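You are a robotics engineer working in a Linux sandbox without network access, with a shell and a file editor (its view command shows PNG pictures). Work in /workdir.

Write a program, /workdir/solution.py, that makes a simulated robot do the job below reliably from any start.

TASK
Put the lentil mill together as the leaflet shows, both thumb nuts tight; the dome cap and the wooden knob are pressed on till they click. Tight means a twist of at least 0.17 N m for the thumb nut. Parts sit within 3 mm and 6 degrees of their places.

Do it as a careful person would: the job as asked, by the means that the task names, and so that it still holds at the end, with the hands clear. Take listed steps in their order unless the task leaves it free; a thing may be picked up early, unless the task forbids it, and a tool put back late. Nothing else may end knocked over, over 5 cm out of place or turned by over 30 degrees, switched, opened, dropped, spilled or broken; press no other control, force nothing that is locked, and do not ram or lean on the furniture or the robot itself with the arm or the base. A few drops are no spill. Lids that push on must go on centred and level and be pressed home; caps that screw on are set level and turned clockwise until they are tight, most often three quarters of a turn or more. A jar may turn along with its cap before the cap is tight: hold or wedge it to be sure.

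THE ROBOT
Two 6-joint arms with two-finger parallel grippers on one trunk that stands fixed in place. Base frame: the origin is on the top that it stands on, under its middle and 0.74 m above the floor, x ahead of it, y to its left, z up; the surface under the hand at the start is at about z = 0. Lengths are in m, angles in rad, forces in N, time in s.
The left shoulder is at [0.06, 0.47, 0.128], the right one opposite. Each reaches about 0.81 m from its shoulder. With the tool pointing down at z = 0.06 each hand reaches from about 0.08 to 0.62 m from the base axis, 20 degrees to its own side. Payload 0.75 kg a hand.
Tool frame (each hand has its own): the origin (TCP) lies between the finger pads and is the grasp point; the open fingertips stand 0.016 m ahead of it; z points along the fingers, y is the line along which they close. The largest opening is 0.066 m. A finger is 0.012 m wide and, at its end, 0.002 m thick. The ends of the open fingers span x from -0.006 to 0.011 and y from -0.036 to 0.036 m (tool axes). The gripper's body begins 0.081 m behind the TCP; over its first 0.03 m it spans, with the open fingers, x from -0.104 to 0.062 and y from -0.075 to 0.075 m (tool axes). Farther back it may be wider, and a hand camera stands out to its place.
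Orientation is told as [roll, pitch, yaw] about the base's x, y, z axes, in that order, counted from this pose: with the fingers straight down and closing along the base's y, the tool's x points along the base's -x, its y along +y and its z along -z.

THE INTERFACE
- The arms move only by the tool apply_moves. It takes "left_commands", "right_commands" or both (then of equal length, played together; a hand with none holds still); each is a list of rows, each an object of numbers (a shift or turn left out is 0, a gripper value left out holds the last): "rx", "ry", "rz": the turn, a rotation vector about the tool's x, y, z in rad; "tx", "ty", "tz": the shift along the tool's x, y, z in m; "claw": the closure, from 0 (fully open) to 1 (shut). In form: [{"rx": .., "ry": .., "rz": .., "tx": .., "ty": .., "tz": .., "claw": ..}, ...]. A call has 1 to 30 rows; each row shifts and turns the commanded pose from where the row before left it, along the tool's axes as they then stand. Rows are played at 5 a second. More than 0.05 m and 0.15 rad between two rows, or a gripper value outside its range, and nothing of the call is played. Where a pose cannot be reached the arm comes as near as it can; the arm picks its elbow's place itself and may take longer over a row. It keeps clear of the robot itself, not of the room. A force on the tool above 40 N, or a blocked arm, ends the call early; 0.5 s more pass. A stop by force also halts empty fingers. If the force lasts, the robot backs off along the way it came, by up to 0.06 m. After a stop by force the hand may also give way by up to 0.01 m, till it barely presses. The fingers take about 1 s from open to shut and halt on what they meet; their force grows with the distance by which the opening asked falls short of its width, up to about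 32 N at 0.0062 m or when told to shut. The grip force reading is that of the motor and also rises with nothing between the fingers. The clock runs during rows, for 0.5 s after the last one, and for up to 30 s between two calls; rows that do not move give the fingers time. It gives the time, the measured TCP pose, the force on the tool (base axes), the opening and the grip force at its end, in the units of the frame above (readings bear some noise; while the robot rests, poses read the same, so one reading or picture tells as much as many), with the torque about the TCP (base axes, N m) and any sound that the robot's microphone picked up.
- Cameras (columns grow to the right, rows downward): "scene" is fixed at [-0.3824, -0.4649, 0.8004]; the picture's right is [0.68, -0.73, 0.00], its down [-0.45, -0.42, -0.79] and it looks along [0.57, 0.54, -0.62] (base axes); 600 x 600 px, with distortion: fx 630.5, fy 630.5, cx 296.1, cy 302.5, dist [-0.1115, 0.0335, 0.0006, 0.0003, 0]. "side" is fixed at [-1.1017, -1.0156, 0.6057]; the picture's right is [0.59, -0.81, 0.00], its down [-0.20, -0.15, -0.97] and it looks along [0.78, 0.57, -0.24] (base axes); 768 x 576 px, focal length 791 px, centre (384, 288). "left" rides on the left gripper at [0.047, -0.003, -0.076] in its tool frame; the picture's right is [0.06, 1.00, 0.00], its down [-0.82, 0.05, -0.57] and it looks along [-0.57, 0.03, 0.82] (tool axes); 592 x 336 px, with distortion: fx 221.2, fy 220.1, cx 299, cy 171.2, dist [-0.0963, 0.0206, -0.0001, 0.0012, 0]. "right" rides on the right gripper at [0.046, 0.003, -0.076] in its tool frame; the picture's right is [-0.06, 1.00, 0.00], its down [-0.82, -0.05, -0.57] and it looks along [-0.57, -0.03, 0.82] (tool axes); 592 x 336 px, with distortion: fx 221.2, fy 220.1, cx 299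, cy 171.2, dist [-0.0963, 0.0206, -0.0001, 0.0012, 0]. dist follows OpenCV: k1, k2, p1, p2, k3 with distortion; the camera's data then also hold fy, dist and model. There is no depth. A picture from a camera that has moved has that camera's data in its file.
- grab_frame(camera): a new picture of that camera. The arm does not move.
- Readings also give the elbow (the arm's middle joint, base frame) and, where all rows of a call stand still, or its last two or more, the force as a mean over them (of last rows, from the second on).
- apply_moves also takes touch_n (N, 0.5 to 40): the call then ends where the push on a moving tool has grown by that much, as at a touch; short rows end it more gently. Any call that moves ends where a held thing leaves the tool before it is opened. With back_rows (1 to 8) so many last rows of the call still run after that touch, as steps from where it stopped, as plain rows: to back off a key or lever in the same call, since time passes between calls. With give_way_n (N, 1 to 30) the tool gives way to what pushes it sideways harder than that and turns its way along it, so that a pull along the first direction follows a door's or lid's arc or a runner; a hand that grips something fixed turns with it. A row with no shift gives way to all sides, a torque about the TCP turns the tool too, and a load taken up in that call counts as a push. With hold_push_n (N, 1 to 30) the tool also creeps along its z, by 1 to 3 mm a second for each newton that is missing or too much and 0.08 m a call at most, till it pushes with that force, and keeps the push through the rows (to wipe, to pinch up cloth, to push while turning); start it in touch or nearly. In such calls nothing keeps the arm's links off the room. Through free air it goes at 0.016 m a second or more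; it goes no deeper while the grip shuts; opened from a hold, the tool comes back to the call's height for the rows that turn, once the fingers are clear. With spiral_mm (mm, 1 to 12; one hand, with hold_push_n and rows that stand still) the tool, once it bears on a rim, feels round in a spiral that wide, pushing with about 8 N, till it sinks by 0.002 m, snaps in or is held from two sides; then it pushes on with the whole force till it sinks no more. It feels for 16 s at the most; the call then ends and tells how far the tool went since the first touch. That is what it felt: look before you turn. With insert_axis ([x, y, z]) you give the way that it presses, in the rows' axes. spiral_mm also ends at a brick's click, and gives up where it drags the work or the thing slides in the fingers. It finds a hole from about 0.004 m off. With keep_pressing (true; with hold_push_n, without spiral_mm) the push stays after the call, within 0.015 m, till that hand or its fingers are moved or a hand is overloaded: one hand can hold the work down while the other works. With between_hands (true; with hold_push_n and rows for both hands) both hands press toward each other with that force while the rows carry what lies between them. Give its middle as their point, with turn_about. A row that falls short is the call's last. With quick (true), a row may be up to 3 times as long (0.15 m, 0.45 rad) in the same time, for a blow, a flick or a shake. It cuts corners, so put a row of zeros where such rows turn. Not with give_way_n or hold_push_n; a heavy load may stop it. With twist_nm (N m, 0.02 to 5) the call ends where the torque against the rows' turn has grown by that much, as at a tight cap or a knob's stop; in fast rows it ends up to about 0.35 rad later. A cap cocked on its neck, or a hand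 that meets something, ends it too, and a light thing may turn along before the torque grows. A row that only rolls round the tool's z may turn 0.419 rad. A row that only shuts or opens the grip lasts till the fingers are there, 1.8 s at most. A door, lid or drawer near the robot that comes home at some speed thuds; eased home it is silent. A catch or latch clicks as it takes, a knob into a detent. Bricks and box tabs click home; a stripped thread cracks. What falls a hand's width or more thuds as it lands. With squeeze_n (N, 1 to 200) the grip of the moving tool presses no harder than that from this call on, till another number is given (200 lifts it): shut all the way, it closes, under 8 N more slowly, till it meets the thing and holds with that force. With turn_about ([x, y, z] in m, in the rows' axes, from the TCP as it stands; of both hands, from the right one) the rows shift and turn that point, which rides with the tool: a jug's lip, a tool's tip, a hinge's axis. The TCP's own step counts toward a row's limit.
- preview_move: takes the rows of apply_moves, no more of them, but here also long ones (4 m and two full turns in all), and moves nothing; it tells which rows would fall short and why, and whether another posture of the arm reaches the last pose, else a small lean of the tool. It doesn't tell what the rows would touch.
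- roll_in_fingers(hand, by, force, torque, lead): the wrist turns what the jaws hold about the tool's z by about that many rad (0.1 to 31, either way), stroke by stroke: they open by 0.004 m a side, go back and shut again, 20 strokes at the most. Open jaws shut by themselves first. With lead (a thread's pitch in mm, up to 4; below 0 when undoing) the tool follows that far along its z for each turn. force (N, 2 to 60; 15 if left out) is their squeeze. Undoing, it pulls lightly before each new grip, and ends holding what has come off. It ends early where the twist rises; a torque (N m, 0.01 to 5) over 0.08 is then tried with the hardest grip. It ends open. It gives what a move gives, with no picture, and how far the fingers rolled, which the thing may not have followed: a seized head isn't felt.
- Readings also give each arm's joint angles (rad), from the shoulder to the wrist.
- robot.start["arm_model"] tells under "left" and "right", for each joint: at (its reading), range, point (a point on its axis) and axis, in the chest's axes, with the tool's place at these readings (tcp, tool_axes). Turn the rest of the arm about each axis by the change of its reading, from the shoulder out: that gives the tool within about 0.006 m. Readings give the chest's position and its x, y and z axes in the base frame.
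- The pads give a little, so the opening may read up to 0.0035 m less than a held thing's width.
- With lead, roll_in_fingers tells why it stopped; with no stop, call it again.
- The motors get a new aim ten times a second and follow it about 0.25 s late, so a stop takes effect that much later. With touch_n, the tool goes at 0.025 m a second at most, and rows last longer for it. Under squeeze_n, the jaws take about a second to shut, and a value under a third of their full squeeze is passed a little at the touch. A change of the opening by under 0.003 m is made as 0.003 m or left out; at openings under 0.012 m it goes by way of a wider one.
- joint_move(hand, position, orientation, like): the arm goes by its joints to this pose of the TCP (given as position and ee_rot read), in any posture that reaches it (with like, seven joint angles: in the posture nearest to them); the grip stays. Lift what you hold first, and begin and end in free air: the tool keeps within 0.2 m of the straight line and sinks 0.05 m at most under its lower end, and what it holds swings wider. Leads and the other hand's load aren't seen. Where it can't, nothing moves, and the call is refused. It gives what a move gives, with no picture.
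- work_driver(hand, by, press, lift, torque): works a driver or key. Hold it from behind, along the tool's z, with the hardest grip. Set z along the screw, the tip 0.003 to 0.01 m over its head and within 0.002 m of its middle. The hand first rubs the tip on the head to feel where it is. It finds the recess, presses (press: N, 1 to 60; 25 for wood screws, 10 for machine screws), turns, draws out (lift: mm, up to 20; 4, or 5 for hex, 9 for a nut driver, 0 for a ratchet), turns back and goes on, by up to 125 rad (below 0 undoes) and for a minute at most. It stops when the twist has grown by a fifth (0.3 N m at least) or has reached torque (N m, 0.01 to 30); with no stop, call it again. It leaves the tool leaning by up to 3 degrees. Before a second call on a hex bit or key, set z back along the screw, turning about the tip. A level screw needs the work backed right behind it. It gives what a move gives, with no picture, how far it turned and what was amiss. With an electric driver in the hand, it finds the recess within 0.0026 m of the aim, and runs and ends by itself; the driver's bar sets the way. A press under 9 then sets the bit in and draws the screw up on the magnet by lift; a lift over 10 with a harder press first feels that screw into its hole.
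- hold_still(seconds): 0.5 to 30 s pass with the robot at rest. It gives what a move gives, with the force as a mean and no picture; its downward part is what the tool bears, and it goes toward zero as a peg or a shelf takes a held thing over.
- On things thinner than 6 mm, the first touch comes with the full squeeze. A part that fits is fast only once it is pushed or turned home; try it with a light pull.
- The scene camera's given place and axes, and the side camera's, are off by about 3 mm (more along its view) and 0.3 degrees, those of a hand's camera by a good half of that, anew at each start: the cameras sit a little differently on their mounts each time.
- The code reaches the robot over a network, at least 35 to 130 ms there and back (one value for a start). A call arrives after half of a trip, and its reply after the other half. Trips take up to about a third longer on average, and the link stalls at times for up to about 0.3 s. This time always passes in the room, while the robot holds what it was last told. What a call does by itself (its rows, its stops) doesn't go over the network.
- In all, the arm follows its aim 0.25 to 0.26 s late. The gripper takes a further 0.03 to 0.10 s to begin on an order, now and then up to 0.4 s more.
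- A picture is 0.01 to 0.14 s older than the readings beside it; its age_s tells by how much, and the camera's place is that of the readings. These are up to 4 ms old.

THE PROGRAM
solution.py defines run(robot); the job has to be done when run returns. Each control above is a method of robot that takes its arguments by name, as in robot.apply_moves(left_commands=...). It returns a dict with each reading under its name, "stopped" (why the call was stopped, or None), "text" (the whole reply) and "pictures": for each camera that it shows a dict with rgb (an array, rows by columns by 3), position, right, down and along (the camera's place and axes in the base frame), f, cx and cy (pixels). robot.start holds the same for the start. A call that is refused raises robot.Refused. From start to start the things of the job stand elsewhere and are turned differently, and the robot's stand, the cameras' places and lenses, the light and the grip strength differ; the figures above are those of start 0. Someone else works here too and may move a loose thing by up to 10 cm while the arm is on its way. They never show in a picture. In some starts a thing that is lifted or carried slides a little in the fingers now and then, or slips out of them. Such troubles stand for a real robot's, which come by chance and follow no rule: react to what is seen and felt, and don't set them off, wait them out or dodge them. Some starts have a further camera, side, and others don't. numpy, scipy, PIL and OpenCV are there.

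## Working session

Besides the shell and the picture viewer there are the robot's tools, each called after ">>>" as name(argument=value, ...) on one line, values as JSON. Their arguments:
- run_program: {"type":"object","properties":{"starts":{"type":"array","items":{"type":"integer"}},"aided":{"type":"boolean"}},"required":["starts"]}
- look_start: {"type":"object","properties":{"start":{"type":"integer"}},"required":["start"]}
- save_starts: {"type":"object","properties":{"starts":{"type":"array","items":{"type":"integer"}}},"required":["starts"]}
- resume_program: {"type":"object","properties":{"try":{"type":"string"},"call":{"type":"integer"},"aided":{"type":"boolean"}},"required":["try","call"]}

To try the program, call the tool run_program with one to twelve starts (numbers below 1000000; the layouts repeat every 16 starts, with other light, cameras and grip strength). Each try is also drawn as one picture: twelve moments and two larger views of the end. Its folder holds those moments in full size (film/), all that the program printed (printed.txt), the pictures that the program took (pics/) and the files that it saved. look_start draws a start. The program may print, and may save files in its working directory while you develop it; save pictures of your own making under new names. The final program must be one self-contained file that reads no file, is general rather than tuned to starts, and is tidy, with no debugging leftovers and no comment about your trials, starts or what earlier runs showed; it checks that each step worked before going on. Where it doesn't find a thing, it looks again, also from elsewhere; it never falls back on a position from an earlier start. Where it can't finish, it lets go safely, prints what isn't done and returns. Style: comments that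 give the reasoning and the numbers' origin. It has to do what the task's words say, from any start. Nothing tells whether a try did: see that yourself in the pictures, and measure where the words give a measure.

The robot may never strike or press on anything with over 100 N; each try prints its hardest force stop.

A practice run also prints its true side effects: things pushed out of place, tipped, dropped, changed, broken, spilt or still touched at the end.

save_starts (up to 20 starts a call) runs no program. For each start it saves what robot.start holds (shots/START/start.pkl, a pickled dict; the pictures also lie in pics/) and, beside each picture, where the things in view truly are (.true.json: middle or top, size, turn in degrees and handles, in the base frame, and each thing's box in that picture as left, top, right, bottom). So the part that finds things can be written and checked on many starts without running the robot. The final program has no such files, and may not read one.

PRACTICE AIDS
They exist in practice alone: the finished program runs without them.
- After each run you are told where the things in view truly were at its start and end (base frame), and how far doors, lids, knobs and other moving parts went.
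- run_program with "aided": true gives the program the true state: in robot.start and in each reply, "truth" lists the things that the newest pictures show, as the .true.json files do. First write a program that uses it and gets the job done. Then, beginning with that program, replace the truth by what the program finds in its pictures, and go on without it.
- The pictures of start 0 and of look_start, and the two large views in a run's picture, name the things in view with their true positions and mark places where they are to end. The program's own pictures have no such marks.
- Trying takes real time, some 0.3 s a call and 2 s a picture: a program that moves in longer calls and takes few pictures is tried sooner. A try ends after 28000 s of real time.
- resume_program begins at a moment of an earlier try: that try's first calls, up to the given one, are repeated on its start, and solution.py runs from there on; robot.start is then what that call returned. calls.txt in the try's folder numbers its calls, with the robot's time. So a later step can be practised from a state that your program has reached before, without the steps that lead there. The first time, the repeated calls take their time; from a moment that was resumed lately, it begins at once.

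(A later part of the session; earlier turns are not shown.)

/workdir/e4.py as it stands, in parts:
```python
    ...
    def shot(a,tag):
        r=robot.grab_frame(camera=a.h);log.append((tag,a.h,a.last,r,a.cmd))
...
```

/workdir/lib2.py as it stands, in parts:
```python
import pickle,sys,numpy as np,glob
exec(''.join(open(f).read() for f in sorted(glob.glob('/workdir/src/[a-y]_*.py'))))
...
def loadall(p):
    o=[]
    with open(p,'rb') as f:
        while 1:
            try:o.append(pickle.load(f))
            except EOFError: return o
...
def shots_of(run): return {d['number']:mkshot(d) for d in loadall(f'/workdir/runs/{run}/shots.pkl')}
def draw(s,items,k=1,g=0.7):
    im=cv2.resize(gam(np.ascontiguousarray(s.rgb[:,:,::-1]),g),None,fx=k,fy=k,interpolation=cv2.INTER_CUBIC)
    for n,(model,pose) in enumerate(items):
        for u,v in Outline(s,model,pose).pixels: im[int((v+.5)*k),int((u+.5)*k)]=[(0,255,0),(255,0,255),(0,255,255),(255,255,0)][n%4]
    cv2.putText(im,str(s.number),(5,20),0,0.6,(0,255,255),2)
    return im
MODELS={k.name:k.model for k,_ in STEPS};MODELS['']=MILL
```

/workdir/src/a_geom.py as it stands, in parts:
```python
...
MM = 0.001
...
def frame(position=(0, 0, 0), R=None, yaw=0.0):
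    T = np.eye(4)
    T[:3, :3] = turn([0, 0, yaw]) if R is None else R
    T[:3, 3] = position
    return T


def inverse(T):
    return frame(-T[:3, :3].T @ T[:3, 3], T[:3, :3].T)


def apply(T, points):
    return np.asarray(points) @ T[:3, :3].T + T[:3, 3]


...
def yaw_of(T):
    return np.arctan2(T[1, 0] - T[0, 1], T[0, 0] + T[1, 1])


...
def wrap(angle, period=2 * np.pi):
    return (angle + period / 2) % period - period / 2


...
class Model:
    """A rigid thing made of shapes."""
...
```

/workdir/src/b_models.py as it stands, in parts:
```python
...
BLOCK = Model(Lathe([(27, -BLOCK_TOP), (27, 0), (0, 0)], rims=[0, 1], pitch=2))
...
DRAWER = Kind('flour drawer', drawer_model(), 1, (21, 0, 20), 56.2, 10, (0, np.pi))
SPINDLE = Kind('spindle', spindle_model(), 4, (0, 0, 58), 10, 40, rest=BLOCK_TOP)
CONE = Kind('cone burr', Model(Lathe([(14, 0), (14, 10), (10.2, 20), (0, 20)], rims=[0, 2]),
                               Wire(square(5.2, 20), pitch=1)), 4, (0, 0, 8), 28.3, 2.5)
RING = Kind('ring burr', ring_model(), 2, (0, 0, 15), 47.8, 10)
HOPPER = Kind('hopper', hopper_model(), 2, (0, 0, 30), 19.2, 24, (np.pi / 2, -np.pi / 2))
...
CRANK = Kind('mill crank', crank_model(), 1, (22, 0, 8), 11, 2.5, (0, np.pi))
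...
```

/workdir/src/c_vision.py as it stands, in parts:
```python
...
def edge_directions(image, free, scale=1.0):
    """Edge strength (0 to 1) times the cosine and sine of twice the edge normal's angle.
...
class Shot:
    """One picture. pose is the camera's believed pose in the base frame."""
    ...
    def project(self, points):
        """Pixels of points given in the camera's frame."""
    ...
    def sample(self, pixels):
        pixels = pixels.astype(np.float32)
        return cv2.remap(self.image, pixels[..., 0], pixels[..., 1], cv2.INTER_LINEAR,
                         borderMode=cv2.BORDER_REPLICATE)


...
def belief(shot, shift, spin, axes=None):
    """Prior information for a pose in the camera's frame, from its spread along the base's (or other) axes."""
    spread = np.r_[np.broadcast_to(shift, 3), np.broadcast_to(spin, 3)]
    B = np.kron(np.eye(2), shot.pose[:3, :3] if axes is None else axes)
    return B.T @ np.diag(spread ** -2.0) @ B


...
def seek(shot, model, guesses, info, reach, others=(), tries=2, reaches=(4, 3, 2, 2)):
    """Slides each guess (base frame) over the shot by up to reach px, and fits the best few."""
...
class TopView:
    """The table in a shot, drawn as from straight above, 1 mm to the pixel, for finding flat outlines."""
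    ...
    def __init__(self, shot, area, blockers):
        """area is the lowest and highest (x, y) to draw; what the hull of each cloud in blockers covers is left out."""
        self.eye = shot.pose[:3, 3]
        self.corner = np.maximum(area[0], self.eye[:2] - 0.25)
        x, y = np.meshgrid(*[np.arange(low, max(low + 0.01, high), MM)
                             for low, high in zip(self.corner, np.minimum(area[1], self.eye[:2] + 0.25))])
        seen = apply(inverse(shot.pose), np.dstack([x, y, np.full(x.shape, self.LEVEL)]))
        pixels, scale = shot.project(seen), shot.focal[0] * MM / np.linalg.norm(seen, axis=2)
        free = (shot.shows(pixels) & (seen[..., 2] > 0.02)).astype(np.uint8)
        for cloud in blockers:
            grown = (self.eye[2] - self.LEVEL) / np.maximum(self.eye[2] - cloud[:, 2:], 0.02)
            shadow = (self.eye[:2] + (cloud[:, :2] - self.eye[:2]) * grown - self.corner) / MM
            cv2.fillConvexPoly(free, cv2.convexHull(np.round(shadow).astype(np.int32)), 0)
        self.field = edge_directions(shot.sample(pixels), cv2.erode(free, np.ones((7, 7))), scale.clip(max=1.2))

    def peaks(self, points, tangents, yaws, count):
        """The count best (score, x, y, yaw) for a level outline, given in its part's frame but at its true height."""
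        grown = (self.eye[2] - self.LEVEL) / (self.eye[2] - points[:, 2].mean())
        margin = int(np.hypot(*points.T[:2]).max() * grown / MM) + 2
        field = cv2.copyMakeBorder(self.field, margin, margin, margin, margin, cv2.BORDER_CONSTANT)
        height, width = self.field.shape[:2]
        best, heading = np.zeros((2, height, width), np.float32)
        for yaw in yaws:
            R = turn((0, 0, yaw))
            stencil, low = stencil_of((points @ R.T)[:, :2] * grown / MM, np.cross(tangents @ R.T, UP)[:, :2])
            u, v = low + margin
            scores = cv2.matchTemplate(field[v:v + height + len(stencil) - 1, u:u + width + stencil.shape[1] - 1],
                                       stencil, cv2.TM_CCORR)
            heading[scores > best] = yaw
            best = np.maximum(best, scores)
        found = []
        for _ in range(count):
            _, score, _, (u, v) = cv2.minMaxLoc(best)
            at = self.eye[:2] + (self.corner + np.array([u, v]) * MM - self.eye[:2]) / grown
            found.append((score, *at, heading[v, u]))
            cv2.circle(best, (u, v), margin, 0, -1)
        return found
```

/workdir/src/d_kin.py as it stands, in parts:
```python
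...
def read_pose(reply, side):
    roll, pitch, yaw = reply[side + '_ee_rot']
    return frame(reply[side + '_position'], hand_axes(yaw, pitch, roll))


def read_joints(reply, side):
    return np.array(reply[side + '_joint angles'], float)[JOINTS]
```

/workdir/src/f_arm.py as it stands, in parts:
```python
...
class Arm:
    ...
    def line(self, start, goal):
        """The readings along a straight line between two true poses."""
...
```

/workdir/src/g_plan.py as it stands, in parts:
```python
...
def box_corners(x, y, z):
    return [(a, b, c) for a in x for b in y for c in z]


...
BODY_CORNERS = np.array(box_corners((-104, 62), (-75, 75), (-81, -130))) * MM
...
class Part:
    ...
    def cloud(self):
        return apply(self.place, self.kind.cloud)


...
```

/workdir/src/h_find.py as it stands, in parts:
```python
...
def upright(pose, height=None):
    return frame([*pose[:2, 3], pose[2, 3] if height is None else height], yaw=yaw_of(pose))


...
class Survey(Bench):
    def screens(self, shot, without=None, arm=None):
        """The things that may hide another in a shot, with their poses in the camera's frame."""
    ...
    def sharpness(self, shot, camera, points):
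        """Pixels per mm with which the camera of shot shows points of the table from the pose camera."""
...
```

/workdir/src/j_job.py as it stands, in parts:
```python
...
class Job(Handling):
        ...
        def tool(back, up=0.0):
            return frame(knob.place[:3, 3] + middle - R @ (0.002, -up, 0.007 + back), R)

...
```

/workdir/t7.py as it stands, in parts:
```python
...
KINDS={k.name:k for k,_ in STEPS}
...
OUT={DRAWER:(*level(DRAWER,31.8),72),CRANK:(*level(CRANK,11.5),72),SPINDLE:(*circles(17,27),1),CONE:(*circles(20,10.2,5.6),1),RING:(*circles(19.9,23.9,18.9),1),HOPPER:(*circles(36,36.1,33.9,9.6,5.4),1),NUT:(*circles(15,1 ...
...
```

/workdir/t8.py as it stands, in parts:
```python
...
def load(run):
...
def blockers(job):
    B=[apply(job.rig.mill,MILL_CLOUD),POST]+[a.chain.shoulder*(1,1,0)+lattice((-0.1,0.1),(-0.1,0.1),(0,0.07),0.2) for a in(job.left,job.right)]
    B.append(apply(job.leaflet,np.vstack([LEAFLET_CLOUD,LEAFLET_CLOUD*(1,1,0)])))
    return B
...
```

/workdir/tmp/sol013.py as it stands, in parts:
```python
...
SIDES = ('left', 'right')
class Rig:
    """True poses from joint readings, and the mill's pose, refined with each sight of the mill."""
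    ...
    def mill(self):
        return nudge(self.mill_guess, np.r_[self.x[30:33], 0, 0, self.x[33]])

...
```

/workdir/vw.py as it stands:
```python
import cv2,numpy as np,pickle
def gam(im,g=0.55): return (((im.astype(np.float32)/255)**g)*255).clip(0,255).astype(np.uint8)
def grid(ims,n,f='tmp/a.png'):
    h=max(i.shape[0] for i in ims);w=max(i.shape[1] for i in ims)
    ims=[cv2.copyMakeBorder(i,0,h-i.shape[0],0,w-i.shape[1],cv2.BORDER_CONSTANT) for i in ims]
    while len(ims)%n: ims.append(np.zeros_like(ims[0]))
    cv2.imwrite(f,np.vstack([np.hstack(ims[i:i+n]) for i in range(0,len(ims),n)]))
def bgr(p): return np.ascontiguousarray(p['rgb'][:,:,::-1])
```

```bash
cd /workdir && python3 - <<'E'
s=open('src/c_vision.py').read()
old=s[s.index("        self.field = edge_directions(shot.sample(pixels), cv2.erode"):s.index("    def peaks(")]
new='''        free = cv2.erode(free, np.ones((7, 7)))
        left, top, width, height = cv2.boundingRect(free)
        crop = np.s_[top:top + height + 1, left:left + width + 1]
        self.corner = self.corner + np.array([left, top]) * MM
        self.field = edge_directions(shot.sample(pixels[crop]), free[crop], scale[crop].clip(max=1.2))

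'''
s=s.replace(old,new)
open('src/c_vision.py','w').write(s)
E
cat > t9.py <<'E'
from t8 import *
def sym(P,T,c):
    P=P-(c*MM,0,0);return P,T
OUT[DRAWER]=(*sym(*OUT[DRAWER][:2],41),36);OUT[CRANK]=(*sym(*OUT[CRANK][:2],32),36)
MID={DRAWER:41,CRANK:32}
TURNS={DRAWER:(0,np.pi),CRANK:(0,np.pi),SPINDLE:np.arange(4)*np.pi/8,CONE:np.arange(6)*np.pi/12,RING:np.arange(12)*np.pi/12,HOPPER:np.arange(36)*np.pi/36}
def fit(job,shot,kind,guesses,reach):
    model = Model(*kind.model.shapes, *BLOCK.shapes) if kind is SPINDLE else kind.model
    return seek(shot, model, guesses, belief(shot, (0.004, 0.004, 0.0012),(0.004, 0.004, 0.2)), reach, job.screens(shot, 1), tries=min(3, len(guesses)))
def nm(k): return k.name.split()[-1 if k not in(CONE,RING) else 0][:4]
for run in sys.argv[1:]:
    job,T,truth=load(run);area=((0.0,job.rig.mill[1,3]-0.40),(0.62,job.rig.mill[1,3]+0.5));B=blockers(job)
    res=[];t0=time.time()
    for s in T:
        tv=TopView(s,area,B)
        for k,(P,Tn,ny) in OUT.items():
            res+=[(*p,s,k) for p in tv.peaks(P,Tn,np.arange(ny)*np.pi/ny,3) if p[0]>0.45]
    t1=time.time()
    res.sort(key=lambda r:-r[0]);C=[]
    for sc,x,y,yaw,s,k in res:
        if any(c['k'] is k and np.hypot(x-c['at'][0],y-c['at'][1])<0.006 for c in C): continue
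        sg=fit(job,s,k,[frame((x,y,k.rest),yaw=yaw+t)@frame((-MID.get(k,0)*MM,0,0)) for t in TURNS.get(k,(0,))],3)
        if sg is None: continue
        c=dict(k=k,at=(x,y),place=upright(sg.place,k.rest),peak=sc,first=sg.score,S=[]);C.append(c)
        if sg.score<0.25: continue
        for o in T:
            sh=job.sharpness(o,o.pose,np.array([[x,y,0.01]]))[0]
            if sh>0.55:
                g=fit(job,o,k,[c['place']],3)
                if g: c['S'].append((sh,g.score,g.count,o.number))
    for c in C:
        k=c['k'];x,y=c['place'][:2,3]
        near=min(truth,key=lambda t:np.hypot(x-t[1][0,3],y-t[1][1,3]));d=np.hypot(x-near[1][0,3],y-near[1][1,3])
        on=min(truth,key=lambda t:np.hypot(*(apply(t[1],t[0].cloud)[:,:2]-(x,y)).T).min());d2=np.hypot(*(apply(on[1],on[0].cloud)[:,:2]-(x,y)).T).min()
        c['lab']='*' if near[0] is k and d<0.007 else nm(on[0]) if d2<0.02 else '?';c['k']=nm(k)
        c['err']=(d*1e3,np.degrees(wrap(yaw_of(c['place'])-yaw_of(near[1]),2*np.pi/k.fold)) if k.fold else 0)
    pickle.dump(C,open(f'tmp/cand_{run}.pkl','wb'));print(run,len(C),round(t1-t0),round(time.time()-t1),flush=True)
E
export OPENBLAS_NUM_THREADS=1; sed -i 's/^import pickle,sys,numpy as np,glob/import pickle,sys,numpy as np,glob,cv2;cv2.setNumThreads(1)/' lib2.py; (python3 t9.py 020_start{16,18,20,22,24,26} > tmp/o1.txt &  python3 t9.py 020_start{17,19,21,23,25,27} > tmp/o2.txt; wait); cat tmp/o1.txt tmp/o2.txt
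cat > t10.py <<'E'
import pickle,glob,numpy as np
R={}
for f in sorted(glob.glob('tmp/cand_*')):
    for c in pickle.load(open(f,'rb')):
        if not c['S']: 
            if c['lab']=='*': print('unseen',f,c['k'],c['first'],c['peak'])
            continue
        S=np.array(c['S']);w=(S[:,0]-0.5)*S[:,2];m=w@S[:,1]/w.sum()
        R.setdefault(c['k'],{}).setdefault(c['lab'],[]).append((m,len(S),c['err']))
for k,d in R.items():
    print(k,'* ',' '.join('%d(%d)'%(m*100,n) for m,n,e in sorted(d['*'])),'| err',np.round(np.abs([e for m,n,e in d['*']]).max(0),1))
    print('     ',' ; '.join(l+' '+' '.join('%d'%(m*100) for m,n,e in sorted(v)[::-1][:3]) for l,v in d.items() if l!='*'))
E
python3 t10.py
```

```text
020_start16 129 25 7
020_start18 134 27 9
020_start20 127 28 9
020_start22 133 27 9
020_start24 135 27 9
020_start26 134 28 9
020_start17 138 26 9
020_start19 126 28 8
020_start21 105 29 7
020_start23 129 27 7
020_start25 141 27 11
020_start27 127 26 8
coll *  35(2) 62(8) 74(3) 76(3) 77(3) 77(4) 77(3) 80(7) 80(3) 83(2) 84(9) 88(3) | err [6.9 0. ]
      cone 63 62 60 ; hopp 49 47 46 ; cran 54 54 54 ; nut 37 33 33 ; cap 34 34 33 ; draw 30 29 26 ; knob 33 33 29 ; ? 24 ; spin 27 26 26 ; coll 86 86
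nut *  57(10) 58(4) 59(4) 60(6) 61(4) 61(5) 65(9) 66(3) 66(3) 68(7) 68(6) 69(5) 70(5) 72(2) 73(3) 73(7) 74(3) 74(4) 74(4) 75(3) 76(9) 78(6) 80(5) | err [6.7 0. ]
      hopp 66 65 65 ; coll 50 44 44 ; cone 42 37 36 ; cran 44 42 42 ; knob 34 32 32 ; draw 36 ; ring 29 26 26 ; cap 32 32 29 ; nut 73 62 26
cone *  62(6) 65(2) 66(5) 70(4) 72(2) 73(8) 76(6) 77(5) 77(8) 78(3) 79(3) 85(8) | err [5.2 5.1]
      coll 51 49 43 ; hopp 46 45 43 ; cran 29 28 28 ; nut 30 26 26 ; cone 19 15 8 ; cap 29 28 28 ; draw 24 23 23 ; spin 28 27 25 ; ? 10 8 ; knob 32 28 17 ; ring 26 23
hopp *  62(2) 63(2) 68(3) 69(2) 69(3) 73(2) 73(3) 78(4) 79(2) 80(4) 81(3) | err [6.3 0.9]
      hopp 82
knob *  51(4) 59(4) 61(7) 61(4) 64(7) 64(10) 64(2) 65(7) 67(5) 67(4) 67(3) 67(6) 79(2) | err [5.8 0. ]
      nut 42 37 35 ; cone 52 48 47 ; hopp 36 35 32 ; coll 33 30 28 ; cran 28 27 27 ; ring 34 33 32 ; spin 30 29 28 ; draw 27 24 21 ; cap 23 ; knob 68 26 26 ; ? 19
ring *  57(2) 58(8) 59(7) 62(6) 62(7) 66(4) 67(9) 67(6) 68(3) 70(7) 72(3) 78(4) | err [ 6.7 83.5]
      ring 79 15
spin *  47(4) 55(8) 58(6) 59(7) 59(5) 61(6) 61(8) 62(6) 62(7) 62(7) 64(8) 69(5) | err [5.1 2.1]
      spin 71
cap *  31(3) 37(3) 38(3) 39(4) 43(6) 43(2) 43(6) 43(1) 44(3) 47(8) 47(2) 47(2) 48(6) 49(6) 51(2) 54(2) 61(9) 62(5) 68(8) | err [6.7 0. ]
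      coll 45 45 45 ; cone 53 51 50 ; knob 51 44 42 ; hopp 53 53 50 ; cran 60 60 56 ; draw 42 42 40 ; nut 43 41 41 ; spin 42 40 40 ; ? 33 29 27 ; ring 40 38 34 ; cap 67
cran *  50(2) 53(3) 55(4) 55(6) 56(2) 59(3) 60(7) 63(2) 63(4) 65(6) 65(7) 67(5) | err [4.8 1.1]
      cran 38 38 24 ; draw 42 39 34
draw *  51(3) 53(3) 53(5) 57(3) 59(3) 60(3) 61(3) 64(2) 66(2) 70(1) | err [6.7 0.5]
      draw 56 49
```

```bash
cd /workdir && grep -n "MOVED" runs/020_*/dev.txt; tail -32 runs/020_start25/dev.txt | head -22 | cut -c1-200; python3 - <<'E'
exec(open('lib2.py').read())
import glob
for r in sorted(glob.glob('runs/020_*'))+sorted(glob.glob('runs/018_*'))+sorted(glob.glob('runs/019_*')):
    try: D=loadall(r+'/shots.pkl')
    except: continue
    last={};out=[]
    for d in D:
        for t in d['truth'] or []:
            n=t['name']
            if n in MODELS and t['centre'][2]<0.06:
                c=np.array(t['centre'])
                L=last.setdefault(n,[])
                if not any(np.linalg.norm(c[:2]-x[:2])<0.004 for x in L):
                    if len(L)>=(2 if 'nut' in n else 1) and d['tag']in('loose','tour','mill'): out.append(f"{n.split()[-1]}#{d['number']}{d['tag'][0]}{np.round(c[:2]*1e3).astype(int).tolist()}<{np.round(L[-1][:2]*1e3).astype(int).tolist()}")
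                    L.append(c)
    print(r[5:],' '.join(out))
E
```

```text
runs/020_start17/dev.txt:37:MOVED the spacer collar is not where it was
runs/020_start20/dev.txt:287:MOVED the spacer collar is not where it was
runs/020_start22/dev.txt:105:MOVED the cone burr is not where it was
   #64 held 0.57 407 [348.7  74.2 165.7] -91 [ 0.   0.1 -0.  -1.9 -1.6 -0. ] T[347, 73, 183] -90 1
   #64 aim 0.49 396 [-0.1  0.1  0.   0.  -0.7  0.7] 
   #65 held 0.61 407 [348.3  71.8 125.7] -90 [ 0.   0.1  0.1 -2.4  0.9 -0.9] T[346, 71, 143] -90 1
   #65 aim 0.49 342 [ 0.   0.2  0.1 -0.1 -0.7  0.7] 
   settle 0 [ 1.1 -0.8  4.4]
   settle 1 [-0.8 -1.3  1.4]
   settle 2 [ 0.4 -0.2 -1.2]
   over [ -0.5   0.2  44.  -17.   -7.6  -0.9]
   dipped [ 1.2 -0.6 27.5  3.9  3.3 -0.6] [0.  0.7 1.4] 
   gate 20.1 [ 1.3 -0.7 15.4  1.  -0.7  0.1] [ 1.2 -3.   3.1] 
   gate 14.8 [ 0.9 -0.4 10.1  3.   1.3  0.3] [ 0.4 -1.8  3. ] 
   gate 0.0 [ 0.8 -0.4  0.6 -0.9 -0.7  0.8] [-0.6  0.   7.5] 
   #66 held 0.56 347 [348.4  70.3  86.7] -90 [ 0.1  0.1  0.2 -2.1  6.4 -0.5] T[346, 69, 104] -90 1
   #66 aim 0.55 253 [-0.   0.2  0.1  0.3 -0.6  0.8] 
   CHECK thumb nut 268
STEP thumb nut [379. 242.] 453.2
  plan 0.0 [array([  0., -41.]), array([  0. , -60.3])]
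   #67 loose 0.63 143 [381.  243.1   1.5] 34  T[379, 242, 8] 34 0
   #68 loose 0.63 143 [381.1 243.    1.6] 34  T[379, 242, 8] 34 0
   arrive [ 1.5 -1.1  1.5] [-0.3 -1.2  3.1]
   opening 0.0 23.7 17.9
TROUBLE Traceback (most recent call last):
020_start16 crank#34l[407, 288]<[164, 97] burr#58l[201, 81]<[136, -68]
020_start17 collar#32l[169, 102]<[225, 45] collar#36l[220, -3]<[169, 102] burr#59l[221, 56]<[396, -167] crank#96l[211, -18]<[283, -86] cap#104l[184, 37]<[143, -131] knob#112l[223, 35]<[263, -221]
020_start18 burr#36l[204, -40]<[184, 7] burr#52l[224, 41]<[268, -84] crank#88l[184, 115]<[240, -241] knob#103l[206, 40]<[395, -251]
020_start19 burr#35l[197, -40]<[230, 15] crank#37l[272, 436]<[185, 74] burr#63l[216, -1]<[197, -40] burr#70l[196, 18]<[330, -258] collar#94l[219, 38]<[470, -198]
020_start20 nut#35l[215, -22]<[242, 62] collar#79l[153, -22]<[375, -270] crank#87l[213, -15]<[148, -160]
020_start21 nut#71l[219, 37]<[195, -12] crank#83l[187, 103]<[293, -204] cap#92l[219, 39]<[527, -212] knob#100l[220, 38]<[357, -213]
020_start22 burr#53l[248, 164]<[290, -204] nut#72l[200, 80]<[205, 8] collar#85l[220, 38]<[235, -195] crank#94l[195, -29]<[435, -242] cap#102l[220, 36]<[211, -151]
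020_start23 burr#34l[199, -60]<[205, 34]
020_start24 knob#34l[223, 59]<[181, 122]
020_start25 burr#34l[255, -38]<[230, 103] nut#36l[216, 1]<[207, 21]
020_start26 nut#35l[247, -1]<[261, 36] cap#38l[207, 1]<[219, 45] burr#54l[210, 76]<[389, -145] burr#62l[188, 77]<[132, -56] nut#76l[207, 75]<[247, -1] crank#98l[205, 70]<[189, -161]
020_start27 collar#34l[238, -1]<[251, 30] burr#55l[174, 60]<[167, -123] nut#75l[195, 63]<[227, 151]
018_start2 burr#15l[208, -121]<[268, -84] burr#15l[201, -37]<[184, 7] burr#40l[203, 64]<[208, -121] crank#77l[178, 116]<[240, -241] knob#92l[203, 42]<[395, -251]
018_start8 drawer#18l[105, 296]<[158, 227] knob#18l[219, 59]<[181, 122]
019_start2 
```

```bash
cd /workdir && for s in 19 23; do grep -B9 -m1 '!!' runs/020_start$s/dev.txt | cut -c1-420; tail -3 runs/020_start$s/calls.txt | cut -c1-300; cat runs/020_start$s/printed.txt | tail -3|cut -c1-300; done; ls runs/020_start19/film; python3 - <<'E'
exec(open('lib2.py').read())
ims=[]
for r in('020_start19','020_start23','020_start25'):
    S=shots_of(r);n=max(S);ims+=[draw(S[n-1],[]),draw(S[n],[])]
grid(ims,2)
E
```

```text
   settle 1 [-0.6 -0.3 -0.7]
   regrip 0.09 [-1.  -0.   2.4] [-8.  -2.6 -1.1]
   rolled 5.134 0.13 [-1.6 -1.3  1.3] 22.0 
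   settle 0 [ 2.2 -1.1  1.9]
   settle 1 [-2.8  1.1  0.2]
   settle 2 [-0.9  0.7 -0.3]
   regrip 0.1 [-0.7 -0.4  0.6] [ 1.2 -0.9 -0.2]
   rolled 6.069 0.24 [-0.4 -0.2  1.7] 22.0 
   regrip 0.06 [-0.4  0.9 -0.6] [ 5.2  6.  -6.3]
   !! stopped in row 3 (left hand): the torque grew by the amount asked; the commanded pose is now the measured one
603 1105.9 s apply_moves
604 1106.0 s grab_frame
605 1108.4 s apply_moves
trouble Trouble('stopped in row 6 (left hand): the held thing left the tool; the commanded pose is now the measured one')
   #49 aim 0.72 360 [-0.1  0.3  0.4  0.3 -1.   0.4] 
   CHECK cone burr 195
STEP cone burr [439.  88.] 315.2
  shift left 2.393 [200.  80.]
   #50 loose 0.67 157 [441.3  86.    1.1] -81  T[439, 88, 10] -171 0
   #51 loose 0.71 155 [441.5  86.2   1. ] -81  T[439, 88, 10] -171 0
   arrive [ 0.1 -0.8  1.2] [-2.8  0.3 -0.1]
   opening 27.9 28.3 33.2
   #52 held 0.63 116 [440.1  88.2   1.1] -171 [ 1.   0.3 -0.1  1.   0.2 -4.4] T[438, 90, 10] -171 1
   !! stopped in row 6 (left hand): the held thing left the tool; the commanded pose is now the measured one
202 328.5 s apply_moves
203 328.7 s grab_frame
204 331.1 s apply_moves
trouble Trouble('stopped in row 6 (left hand): the held thing left the tool; the commanded pose is now the measured one')
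00_0s.png
01_35s.png
02_76s.png
03_130s.png
04_192s.png
05_269s.png
06_370s.png
07_516s.png
08_676s.png
09_836s.png
10_979s.png
11_1108s.png
```

View /workdir/tmp/a.png

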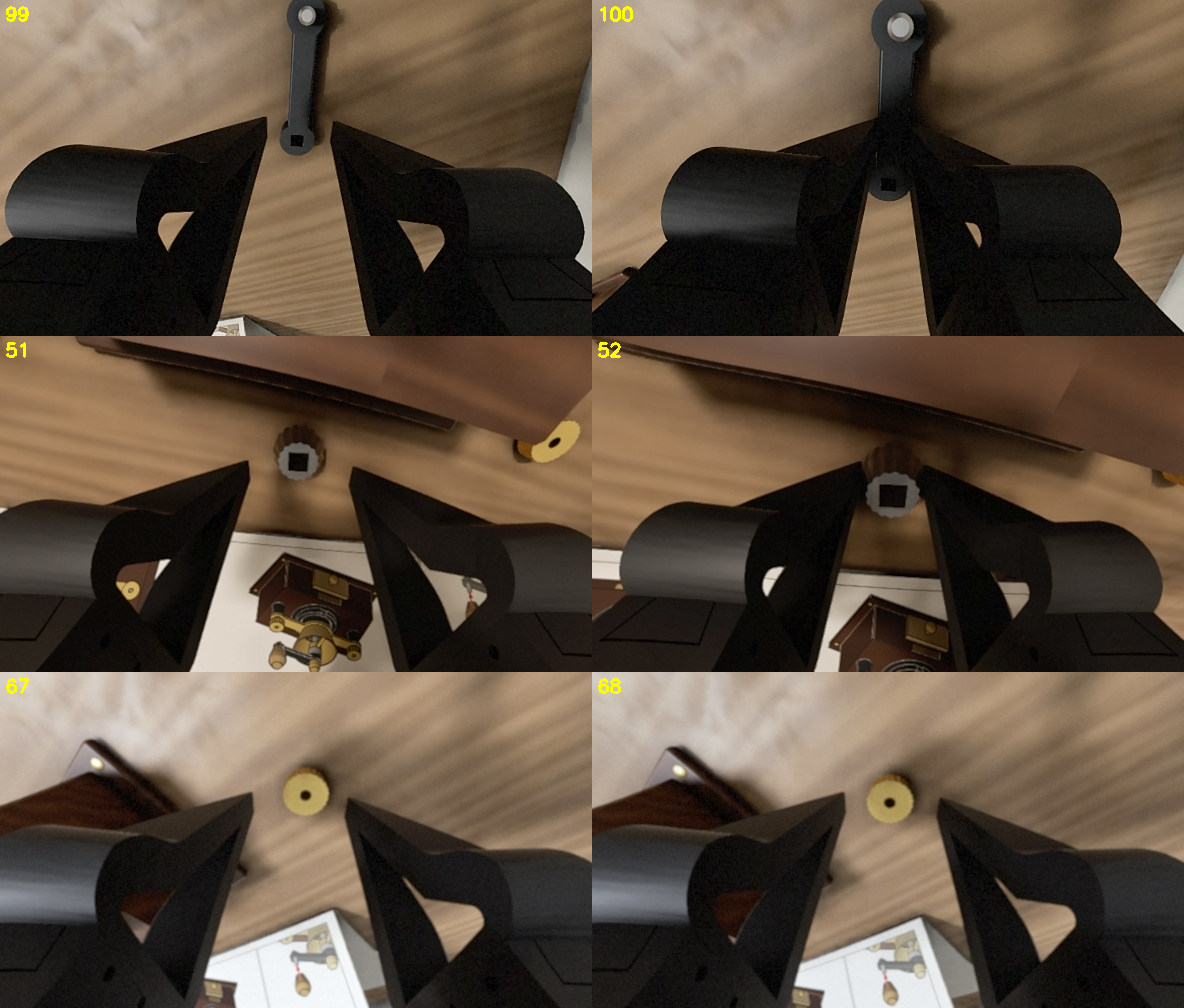

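```bash
cd /workdir && python3 - <<'E'
exec(open('lib2.py').read())
ims=[]
for n in range(16):
    s0=pickle.load(open(f'shots/{n}/start.pkl','rb'))
    if 'side' not in s0['pictures']: continue
    for cam,side in(('scene','left'),('side','left'),('side','right')):
        s=Shot(s0['pictures'][cam]);T=read_pose(s0,side);P=inverse(s.pose)@T
        c=s.project(apply(P,np.array([0,0,-0.08])));k=4 if cam=='scene' else 5;h=int(260/k)*1+20
        im=cv2.resize(gam(np.ascontiguousarray(s.rgb[:,:,::-1]),0.45),None,fx=k,fy=k,interpolation=cv2.INTER_CUBIC)
        px=(s.project(apply(P,BODY_CORNERS))+.5)*k
        for i in range(8):
            for j in range(i):
                if bin(i^j).count('1')==1: cv2.line(im,tuple(px[i].astype(int)),tuple(px[j].astype(int)),(0,255,0),1)
        im=cv2.copyMakeBorder(im,400,400,400,400,0);u,v=(c*k).astype(int)+400
        ims.append(im[v-330:v+270,u-300:u+300])
    break
grid(ims,3)
E
```

```text
(no output)
```

View /workdir/tmp/a.png

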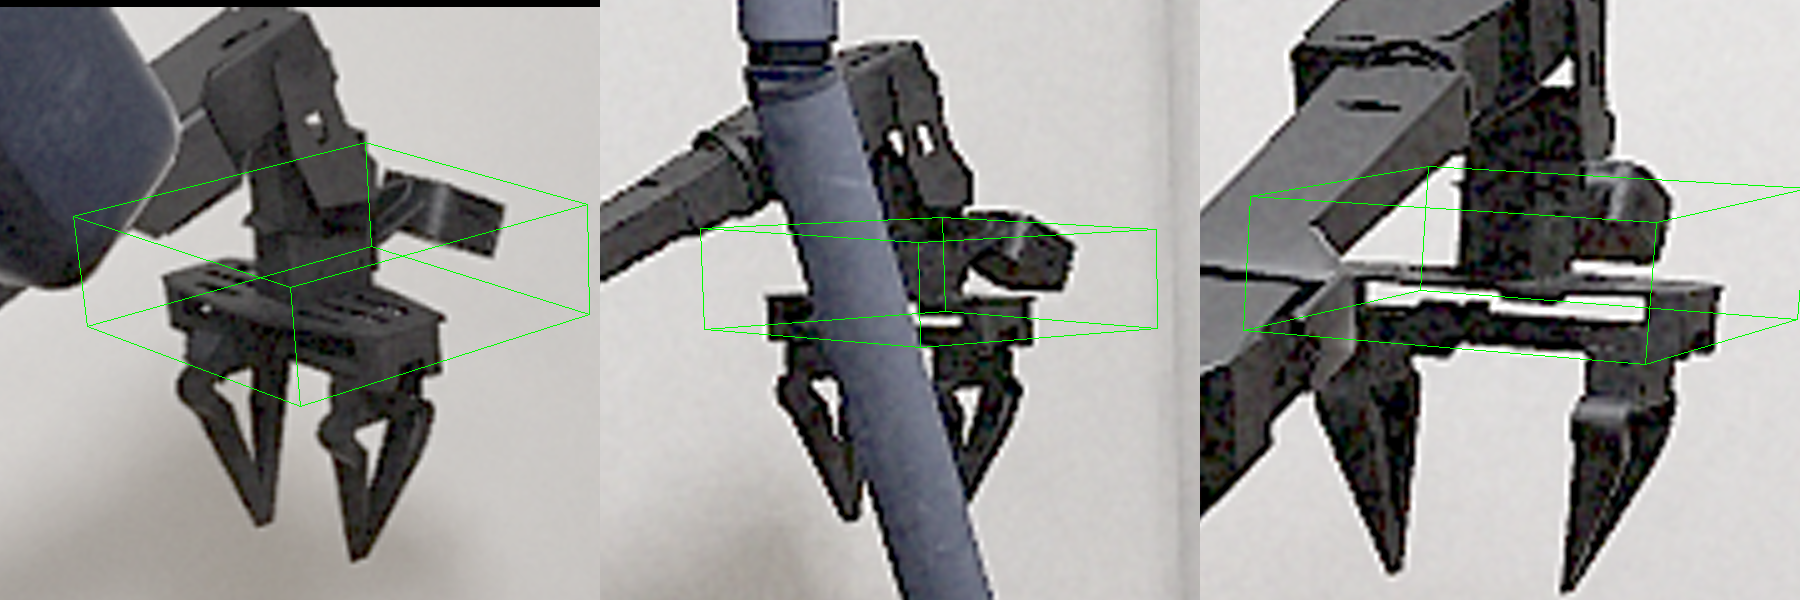

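```bash
cd /workdir && python3 - <<'E'
exec(open('lib2.py').read())
B=[box_corners((-30,28),(-76,76),(-72,-112)),box_corners((-106,0),(-28,28),(-98,-160)),box_corners((-34,34),(-34,34),(-112,-225))]
ims=[]
for r in('020_start17','020_start19'):
  rigd,leaf,s0=pickle.load(open(f'runs/{r}/rig.pkl','rb'))
  rig=Rig(s0);rig.__dict__.update(rigd)
  S=shots_of(r)
  views=[(Shot(s0['pictures']['scene']),'left',read_joints(s0,'left'))]
  if 'side' in s0['pictures']: views+=[(Shot(s0['pictures']['side']),sd,read_joints(s0,sd)) for sd in SIDES]
  for s,side,q in views:
        T=rig.tool(side,q);P=inverse(s.pose)@T
        c=s.project(apply(P,np.array([0,0,-0.1])));k=4 if s.rgb.shape[1]==600 else 5
        im=cv2.resize(gam(np.ascontiguousarray(s.rgb[:,:,::-1]),0.45),None,fx=k,fy=k,interpolation=cv2.INTER_CUBIC)
        for b,col in zip(B,((0,255,0),(255,0,255),(0,255,255))):
          px=(s.project(apply(P,np.array(b)*MM))+.5)*k
          for i in range(8):
            for j in range(i):
                if bin(i^j).count('1')==1: cv2.line(im,tuple(px[i].astype(int)),tuple(px[j].astype(int)),col,1)
        im=cv2.copyMakeBorder(im,400,400,400,400,0);u,v=(c*k).astype(int)+400
        ims.append(im[v-300:v+200,u-250:u+250])
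grid(ims[:4],4)
E
```

```text
(no output)
```

View /workdir/tmp/a.png

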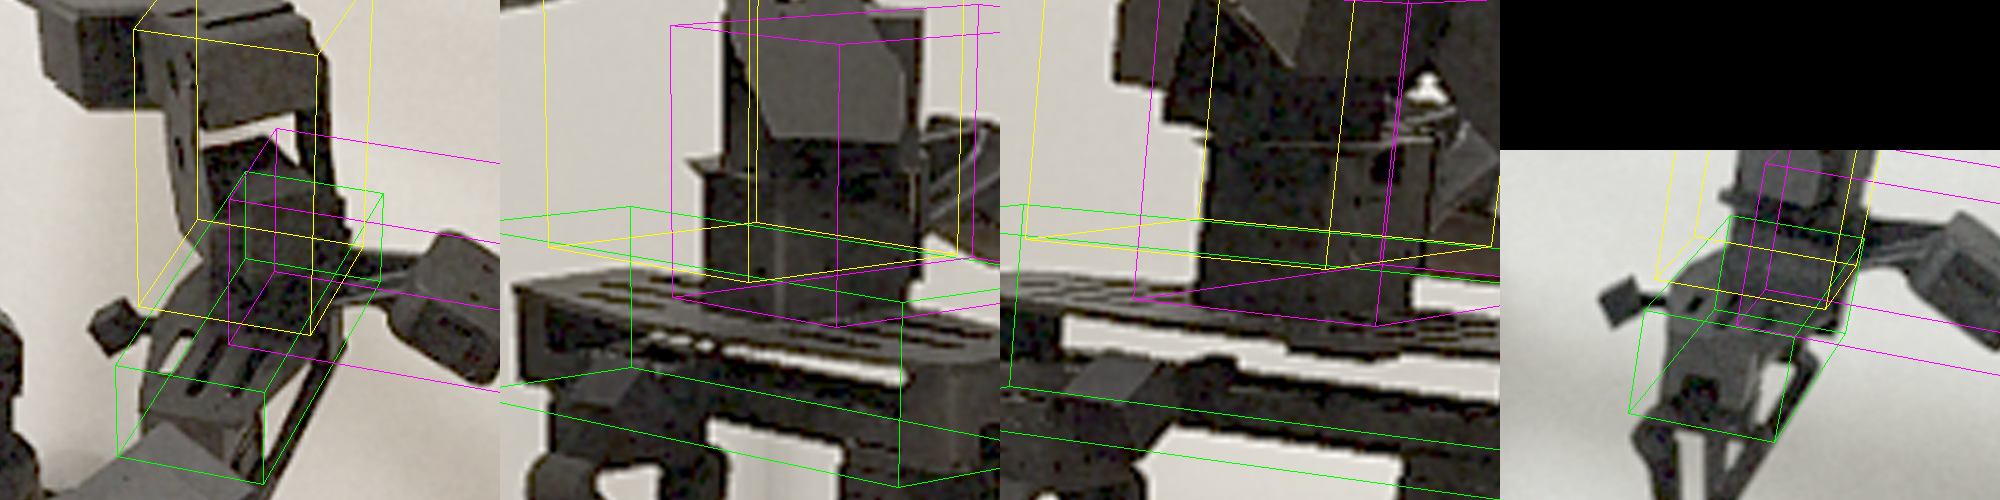

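```bash
cd /workdir && python3 - <<'E'
exec(open('lib2.py').read())
import glob,json
from t7 import place_of,KINDS
for r in sorted(glob.glob('runs/020_*')):
    D={d['number']:d for d in loadall(r+'/shots.pkl')};out=[];first=None
    for n,tag,name,pose,score in loadall(r+'/sights.pkl'):
        if tag=='loose': first=None
        if tag!='held': continue
        d=D[n];T=[t for t in d['truth'] if t['name']==name]
        if not T: continue
        t=min(T,key=lambda t:np.linalg.norm(t['centre']-d['tool'][:3,3]))
        P=d['pose']@pose;k=KINDS[name];c=apply(P,(k.cloud.max(0)+k.cloud.min(0))/2)
        loc=apply(inverse(d['tool']),t['centre'])
        dz=t['centre'][2]-c[2]
        if first is None: first=(loc,dz,score)
        elif abs(loc[2]-first[0][2])>0.0022 or t['tilt']>4 or score<0.4: out.append(f"{name.split()[-1]}#{n} s{score:.2f} dz{(loc[2]-first[0][2])*1e3:.1f} err{(dz-first[1])*1e3:.1f} tilt{t['tilt']}")
    print(r[-2:],'; '.join(out))
ext={}
for n in range(16):
    T={}
    for f in glob.glob(f'shots/{n}/**/*.true.json',recursive=True):
        J=json.load(open(f));J=J if isinstance(J,list) else J.get('things',J)
        for t in J: T[t['name']]=t
    my=[t for k,t in T.items() if 'mill' in k and 'crank' not in k][0]['centre']
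    for k,t in T.items():
        if k not in KINDS and 'mill' not in k and 'leaflet' not in k:
            a=np.radians(t['yaw']);sx,sy,sz=t['size'];hy=abs(np.sin(a))*sx/2+abs(np.cos(a))*sy/2;hx=abs(np.cos(a))*sx/2+abs(np.sin(a))*sy/2
            ext.setdefault(k,[]).append((t['centre'][0]-hx,t['centre'][0]+hx,t['centre'][1]+hy-my[1],t['centre'][2]+sz/2))
for k,v in ext.items(): v=np.array(v);print(k,len(v),v.min(0),v.max(0))
E
```

```text
16 drawer#42 s0.39 dz-3.5 err0.8 tilt0; burr#68 s0.11 dz-1.0 err1.7 tilt5
17 nut#87 s0.68 dz-2.8 err0.9 tilt0
18 drawer#42 s0.28 dz0.8 err0.1 tilt0; nut#79 s0.68 dz-4.0 err0.8 tilt0; collar#83 s0.76 dz2.6 err-0.5 tilt1; collar#84 s0.86 dz2.4 err-0.2 tilt1; collar#85 s0.66 dz2.4 err-0.2 tilt0
19 drawer#48 s0.39 dz0.9 err0.1 tilt3; hopper#78 s0.76 dz2.9 err-0.5 tilt0; hopper#79 s0.72 dz2.4 err0.0 tilt0; nut#84 s0.25 dz-1.4 err1.3 tilt0; nut#90 s0.22 dz0.2 err1.1 tilt0
20 drawer#40 s0.48 dz-3.6 err0.0 tilt1; hopper#65 s0.68 dz-2.2 err0.5 tilt1
21 drawer#38 s0.26 dz1.7 err-0.1 tilt2; crank#88 s0.36 dz-8.0 err7.3 tilt13
22 drawer#39 s0.40 dz-2.8 err0.2 tilt0; nut#76 s0.11 dz0.8 err0.9 tilt0; nut#82 s0.28 dz0.6 err0.3 tilt0; cap#104 s0.23 dz0.1 err0.7 tilt0; cap#105 s0.25 dz0.2 err0.3 tilt0
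23 drawer#42 s0.35 dz-2.7 err-0.6 tilt2
24 
25 drawer#38 s0.33 dz1.9 err-1.7 tilt5; drawer#39 s0.33 dz2.4 err-1.7 tilt5; drawer#42 s0.22 dz-2.6 err0.6 tilt3; spindle#48 s0.34 dz1.0 err-0.5 tilt2; spindle#49 s0.37 dz0.5 err0.2 tilt2; spindle#50 s0.37 dz0.3 err-0.3 tilt2; burr#61 s0.28 dz-0.7 err-0.4 tilt4
26 hopper#70 s0.30 dz7.2 err-6.7 tilt0; hopper#71 s0.33 dz7.1 err-6.2 tilt1; nut#80 s0.11 dz-1.3 err1.9 tilt0; nut#88 s0.16 dz2.4 err1.1 tilt0
27 drawer#36 s0.48 dz2.1 err0.1 tilt5; drawer#37 s0.52 dz2.8 err-0.3 tilt4; drawer#40 s0.24 dz0.6 err0.1 tilt0; hopper#63 s0.29 dz5.1 err-4.5 tilt1; hopper#64 s0.32 dz5.4 err-4.2 tilt1; hopper#65 s0.23 dz0.7 err0.0 tilt1; nut#71 s0.21 dz-2.0 err2.4 tilt0; nut#80 s0.29 dz-0.8 err1.8 tilt0Traceback (most recent call last):
  File "<stdin>", line 24, in <module>
IndexError: list index out of range
```

```bash
cd /workdir && grep -A22 'STEP ring' runs/020_start16/dev.txt | cut -c1-330; echo; grep -A32 'STEP flour' runs/020_start24/dev.txt | cut -c1-150; grep -h -A0 'gate 0.0' runs/020_*/dev.txt | awk '{gsub(/[][]/,"");printf "%s ", $5}'; echo; for s in 17 18 19 20 21 22 25 26 27; do sed -n '/STEP ring/,/STEP hopper/p' runs/020_start$s/dev.txt | grep -E 'gate|wiggle|dipped' | cut -c1-100 | tr '\n' ' '; echo; done
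```

```text
STEP ring burr [275. -45.] 394.4
  plan 0.0 [array([  0., -65.]), array([  0. , -45.1])]
   #63 loose 0.61 336 [272.9 -48.3  -0.5] 160  T[275, -45, 10] 70 0
   #64 loose 0.61 336 [272.9 -48.   -0.3] 160  T[275, -45, 10] 70 0
   arrive [ 1.2 -0.2  0.9] [ 1.  -0.3 -2.5]
   opening 46.9 47.8 33.1
   #65 held 0.52 283 [272.7 -48.1  -0.6] 160 [ 0.1 -0.2  0.3 -1.6 -1.1  1. ] T[275, -46, 10] 70 0
   #66 held 0.6 282 [343.6 114.7 156.6] 179 [-0.1 -0.1  0.2 -0.1 -4.2  2. ] T[346, 118, 166] 89 1
   #66 aim 0.71 431 [ 0.  -0.1  0.   0.5 -0.1 -0.3] 
   #67 held 0.49 247 [342.5 117.6  74.9] 180 [ 0.1  0.  -0.3 -0.3  1.1  1.3] T[344, 121, 85] 90 1
   #67 aim 0.64 323 [ 0.3  0.5  0.1  1.1 -0.5  0.7] 
   settle 0 [ 0.8 -1.4  2.1]
   settle 1 [ 1.3 -1.2  1. ]
   settle 2 [0.2 0.5 0.7]
   over [-0.  -0.7 10.3 -7.7 -1.3  1.4]
   dipped [ 0.5 -0.8  5.8 -1.2  2.   1.4] [-4.8  5.1  3.2] 
   gate 0.0 [-0.1 -0.8  2.  -1.9  2.6  0.8] [-0.5 -1.1 11.1] 
   felt  since the first touch: [-0.002, 0.0006, 0.0003]
   wiggle 0 [ -1.2  -1.    2.1 -40.1 -42.2   1.3] [12.6 -8.6  5.9]
   felt  since the first touch: [-0.0005, 0.002, -0.0023]
   wiggle 1 [ -3.5   2.7   4.1 -13.3  29.   83.9] [-13.2   4.3   7.3]
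   felt  since the first touch: [-0.0078, 0.0023, -0.0058]
   wiggle 2 [ -3.2   1.8   2.3 -35.9 -59.3 -47.7] [ 5.  -5.5  6.2]

STEP flour drawer [133.8 206. ] 178.1
  plan 1.136 [array([   0., -139.]), array([   0. , -179.6])]
   #34 loose 0.58 232 [127.5 205.1   1.7] 41  T[158, 227, 19] -49 0
   #35 loose 0.58 227 [127.4 205.2   1.9] 41  T[158, 227, 19] -49 0
   arrive [ 0.3 -0.8  1.5] [-2.2 -4.4 -5.4]
   opening 54.9 56.2 32.6
   #36 held 0.46 161 [126.6 205.7   2. ] 41 [-0.3 -1.  -0.2 -1.  -1.7 -1.1] T[157, 228, 19] -49 0
   #37 held 0.51 159 [192.4 173.1  29.2] 0 [ 0.5 -0.2  0.  -1.2 -0.8  4.1] T[230, 171, 44] -90 3
   #37 aim 0.0 0 [ 0. -0. -0. -0. -0.  0.] 
   #38 held 0.49 159 [198.6 172.7  14.4] 0 [ 0.  -0.  -0.  -0.  -0.4  0.2] T[236, 171, 30] -90 3
   #38 aim 0.0 0 [ 0. -0. -0.  0. -0. -0.] 
   settle 0 [ 0.9 -1.6  2.1]
   settle 1 [-0.3 -0.5 -0.1]
   on ledge [-91.9  -0.8   3.5  -2.4  42.1  -4.9] [-0.9  0.9  6.6] dr[237,170,27]-90/1
   fed [-86.9   0.4   0.5] [0.  0.  1.2] [-11.7  10.3   3.9]
   jam dr[243,170,26]-91/2
   fed [-88.6   0.2  -0.1] [0.  1.6 1.6] [-11.4   8.3   1.4]
   jam dr[238,170,25]-90/3
   fed [-88.6  -1.8   0.5] [ 0.  -1.1  2.3] [-10.    9.2   2.4]
   fed [-88.7  -1.8   0.9] [ 0.  -1.1  2.7] [-10.9   6.1   1.2]
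   jam dr[238,168,27]-90/3
   fed [-88.6   1.5   2.5] [0.  3.9 2.9] [-9.3  6.   1.2]
   fed [-88.7   1.7   1.7] [0.  5.  2.2] [-11.    3.9   2.6]
   jam dr[238,171,28]-90/4
   fed [-88.3  -0.9   0.5] [ 0.  -0.5  1.9] [-9.1  6.7  1.6]
   fed [-88.1  -1.4  -0.2] [ 0.  -1.9  2.3] [-12.9  10.5   1.2]
   jam dr[239,168,26]-90/4
   fed [-88.3  -0.4   2.4] [0.  0.2 3.1] [-9.1  6.9  0.3]
   fed [-87.7  -1.    0.1] [0.  0.5 2.4] [-12.4   8.1   0. ]
TROUBLE Traceback (most recent call last):
  File "solution.py", line 1978, in run
    try: job.step(kind,seat)
         ~~~~~~~~^^^^^^^^^^^
0.8  1.4  2.  -0.1  1.3  0.1  0.3  -0.1  -0.7  -0.4  1.4  0.2  0.7  0.4  0.  1.  1.2  0.2  0.2  6.  -0.5  1.3  0.4  0.4  0.8  -0.8  -1.3  0.7  0.1  0.4  -0.1  1.9  0.4  1.  0.3  0.7  0.9  -0.2  -1.  -0.6  0.4  1.2  0.6  -0.  1.  0.  5.6  -0.2  -0.4  -0.4  1.1  1.  4.7  6.3 
   dipped [ 0.4 -0.3  3.9  3.6 -0.7 -0.6] [-0.4  0.6  1.9]     gate 0.0 [ 1.2 -0.3  0.1  2.2 -0.2 -0.4] [ 0.4 -0.8  9.9]  
   dipped [ 0.8 -0.2  3.3  1.7  2.5 -1.7] [ 1.1 -2.   2.7]     gate 0.0 [ 1.1 -0.3  0.2 -1.2 -2.6  1.8] [ 0.5 -2.  10.1]  
   dipped [ 0.6 -0.9  3.5 -0.6  1.5 -1.4] [-0.4  0.1  1. ]     gate 0.0 [ 0.7 -1.   0.2 -3.1 -0.2 -1.9] [ 3.  -4.9  9.8]  
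   dipped [-0.7  0.2  1.9 12.2  4.  -1.7] [-4.6  7.4 -1.1]     gate 0.0 [ 0.2 -0.1  0.4  6.9 -2.  -1.5] [ 1.6 -1.8 11. ]  
   dipped [ 0.5  0.1  6.2  0.6 -3.1 -2.6] [-2.1  5.3  2.5]     wiggle 0 [  2.1  -0.5  -0.2  -5.    3.6 -29.4] [-1.4 -9.3  8.3]    gate 0.0 [  2.2  -0.5   0.1 -15.4  -8.   -7.9] [-1.3 -4.7  1.8]  
   dipped [-0.3 -0.3  2.9  3.7  2.9  3.2] [-2.   1.   0.5]     gate 0.0 [-0.2 -0.4  0.3  1.7  2.5  2.6] [ 2.2 -2.2 11.9]  
   dipped [ 1.3  0.4  7.2  1.1 -0.7 -0.6] [-1.7  3.3  4. ]     wiggle 0 [ 1.2 -0.1  1.4 -2.7  8.7 56.7] [-2.7  1.3  4.9]    gate 0.0 [  1.2  -0.2   1.2 -14.9  -4.7  42.1] [-2.6 -5.5  8.5]  
   dipped [-0.3 -1.   4.  -0.   3.2  2.7] [-2.1  2.   1.7]     gate 0.0 [ 0.8 -1.2  0.  -0.   2.2  4.8] [ 0.3 -3.   9.1]  
   dipped [ 0.1 -0.4  8.4 -3.1 -2.  -0.1] [-3.3  5.7  4.1]     wiggle 0 [  0.1   0.9   0.3  -6.4  -1.  -21.2] [ 1.8 -2.3  1. ]    gate 0.0 [  0.1   0.9   1.   -1.9   1.4 -18.1] [-7.8 11.4 -5.8]  
```

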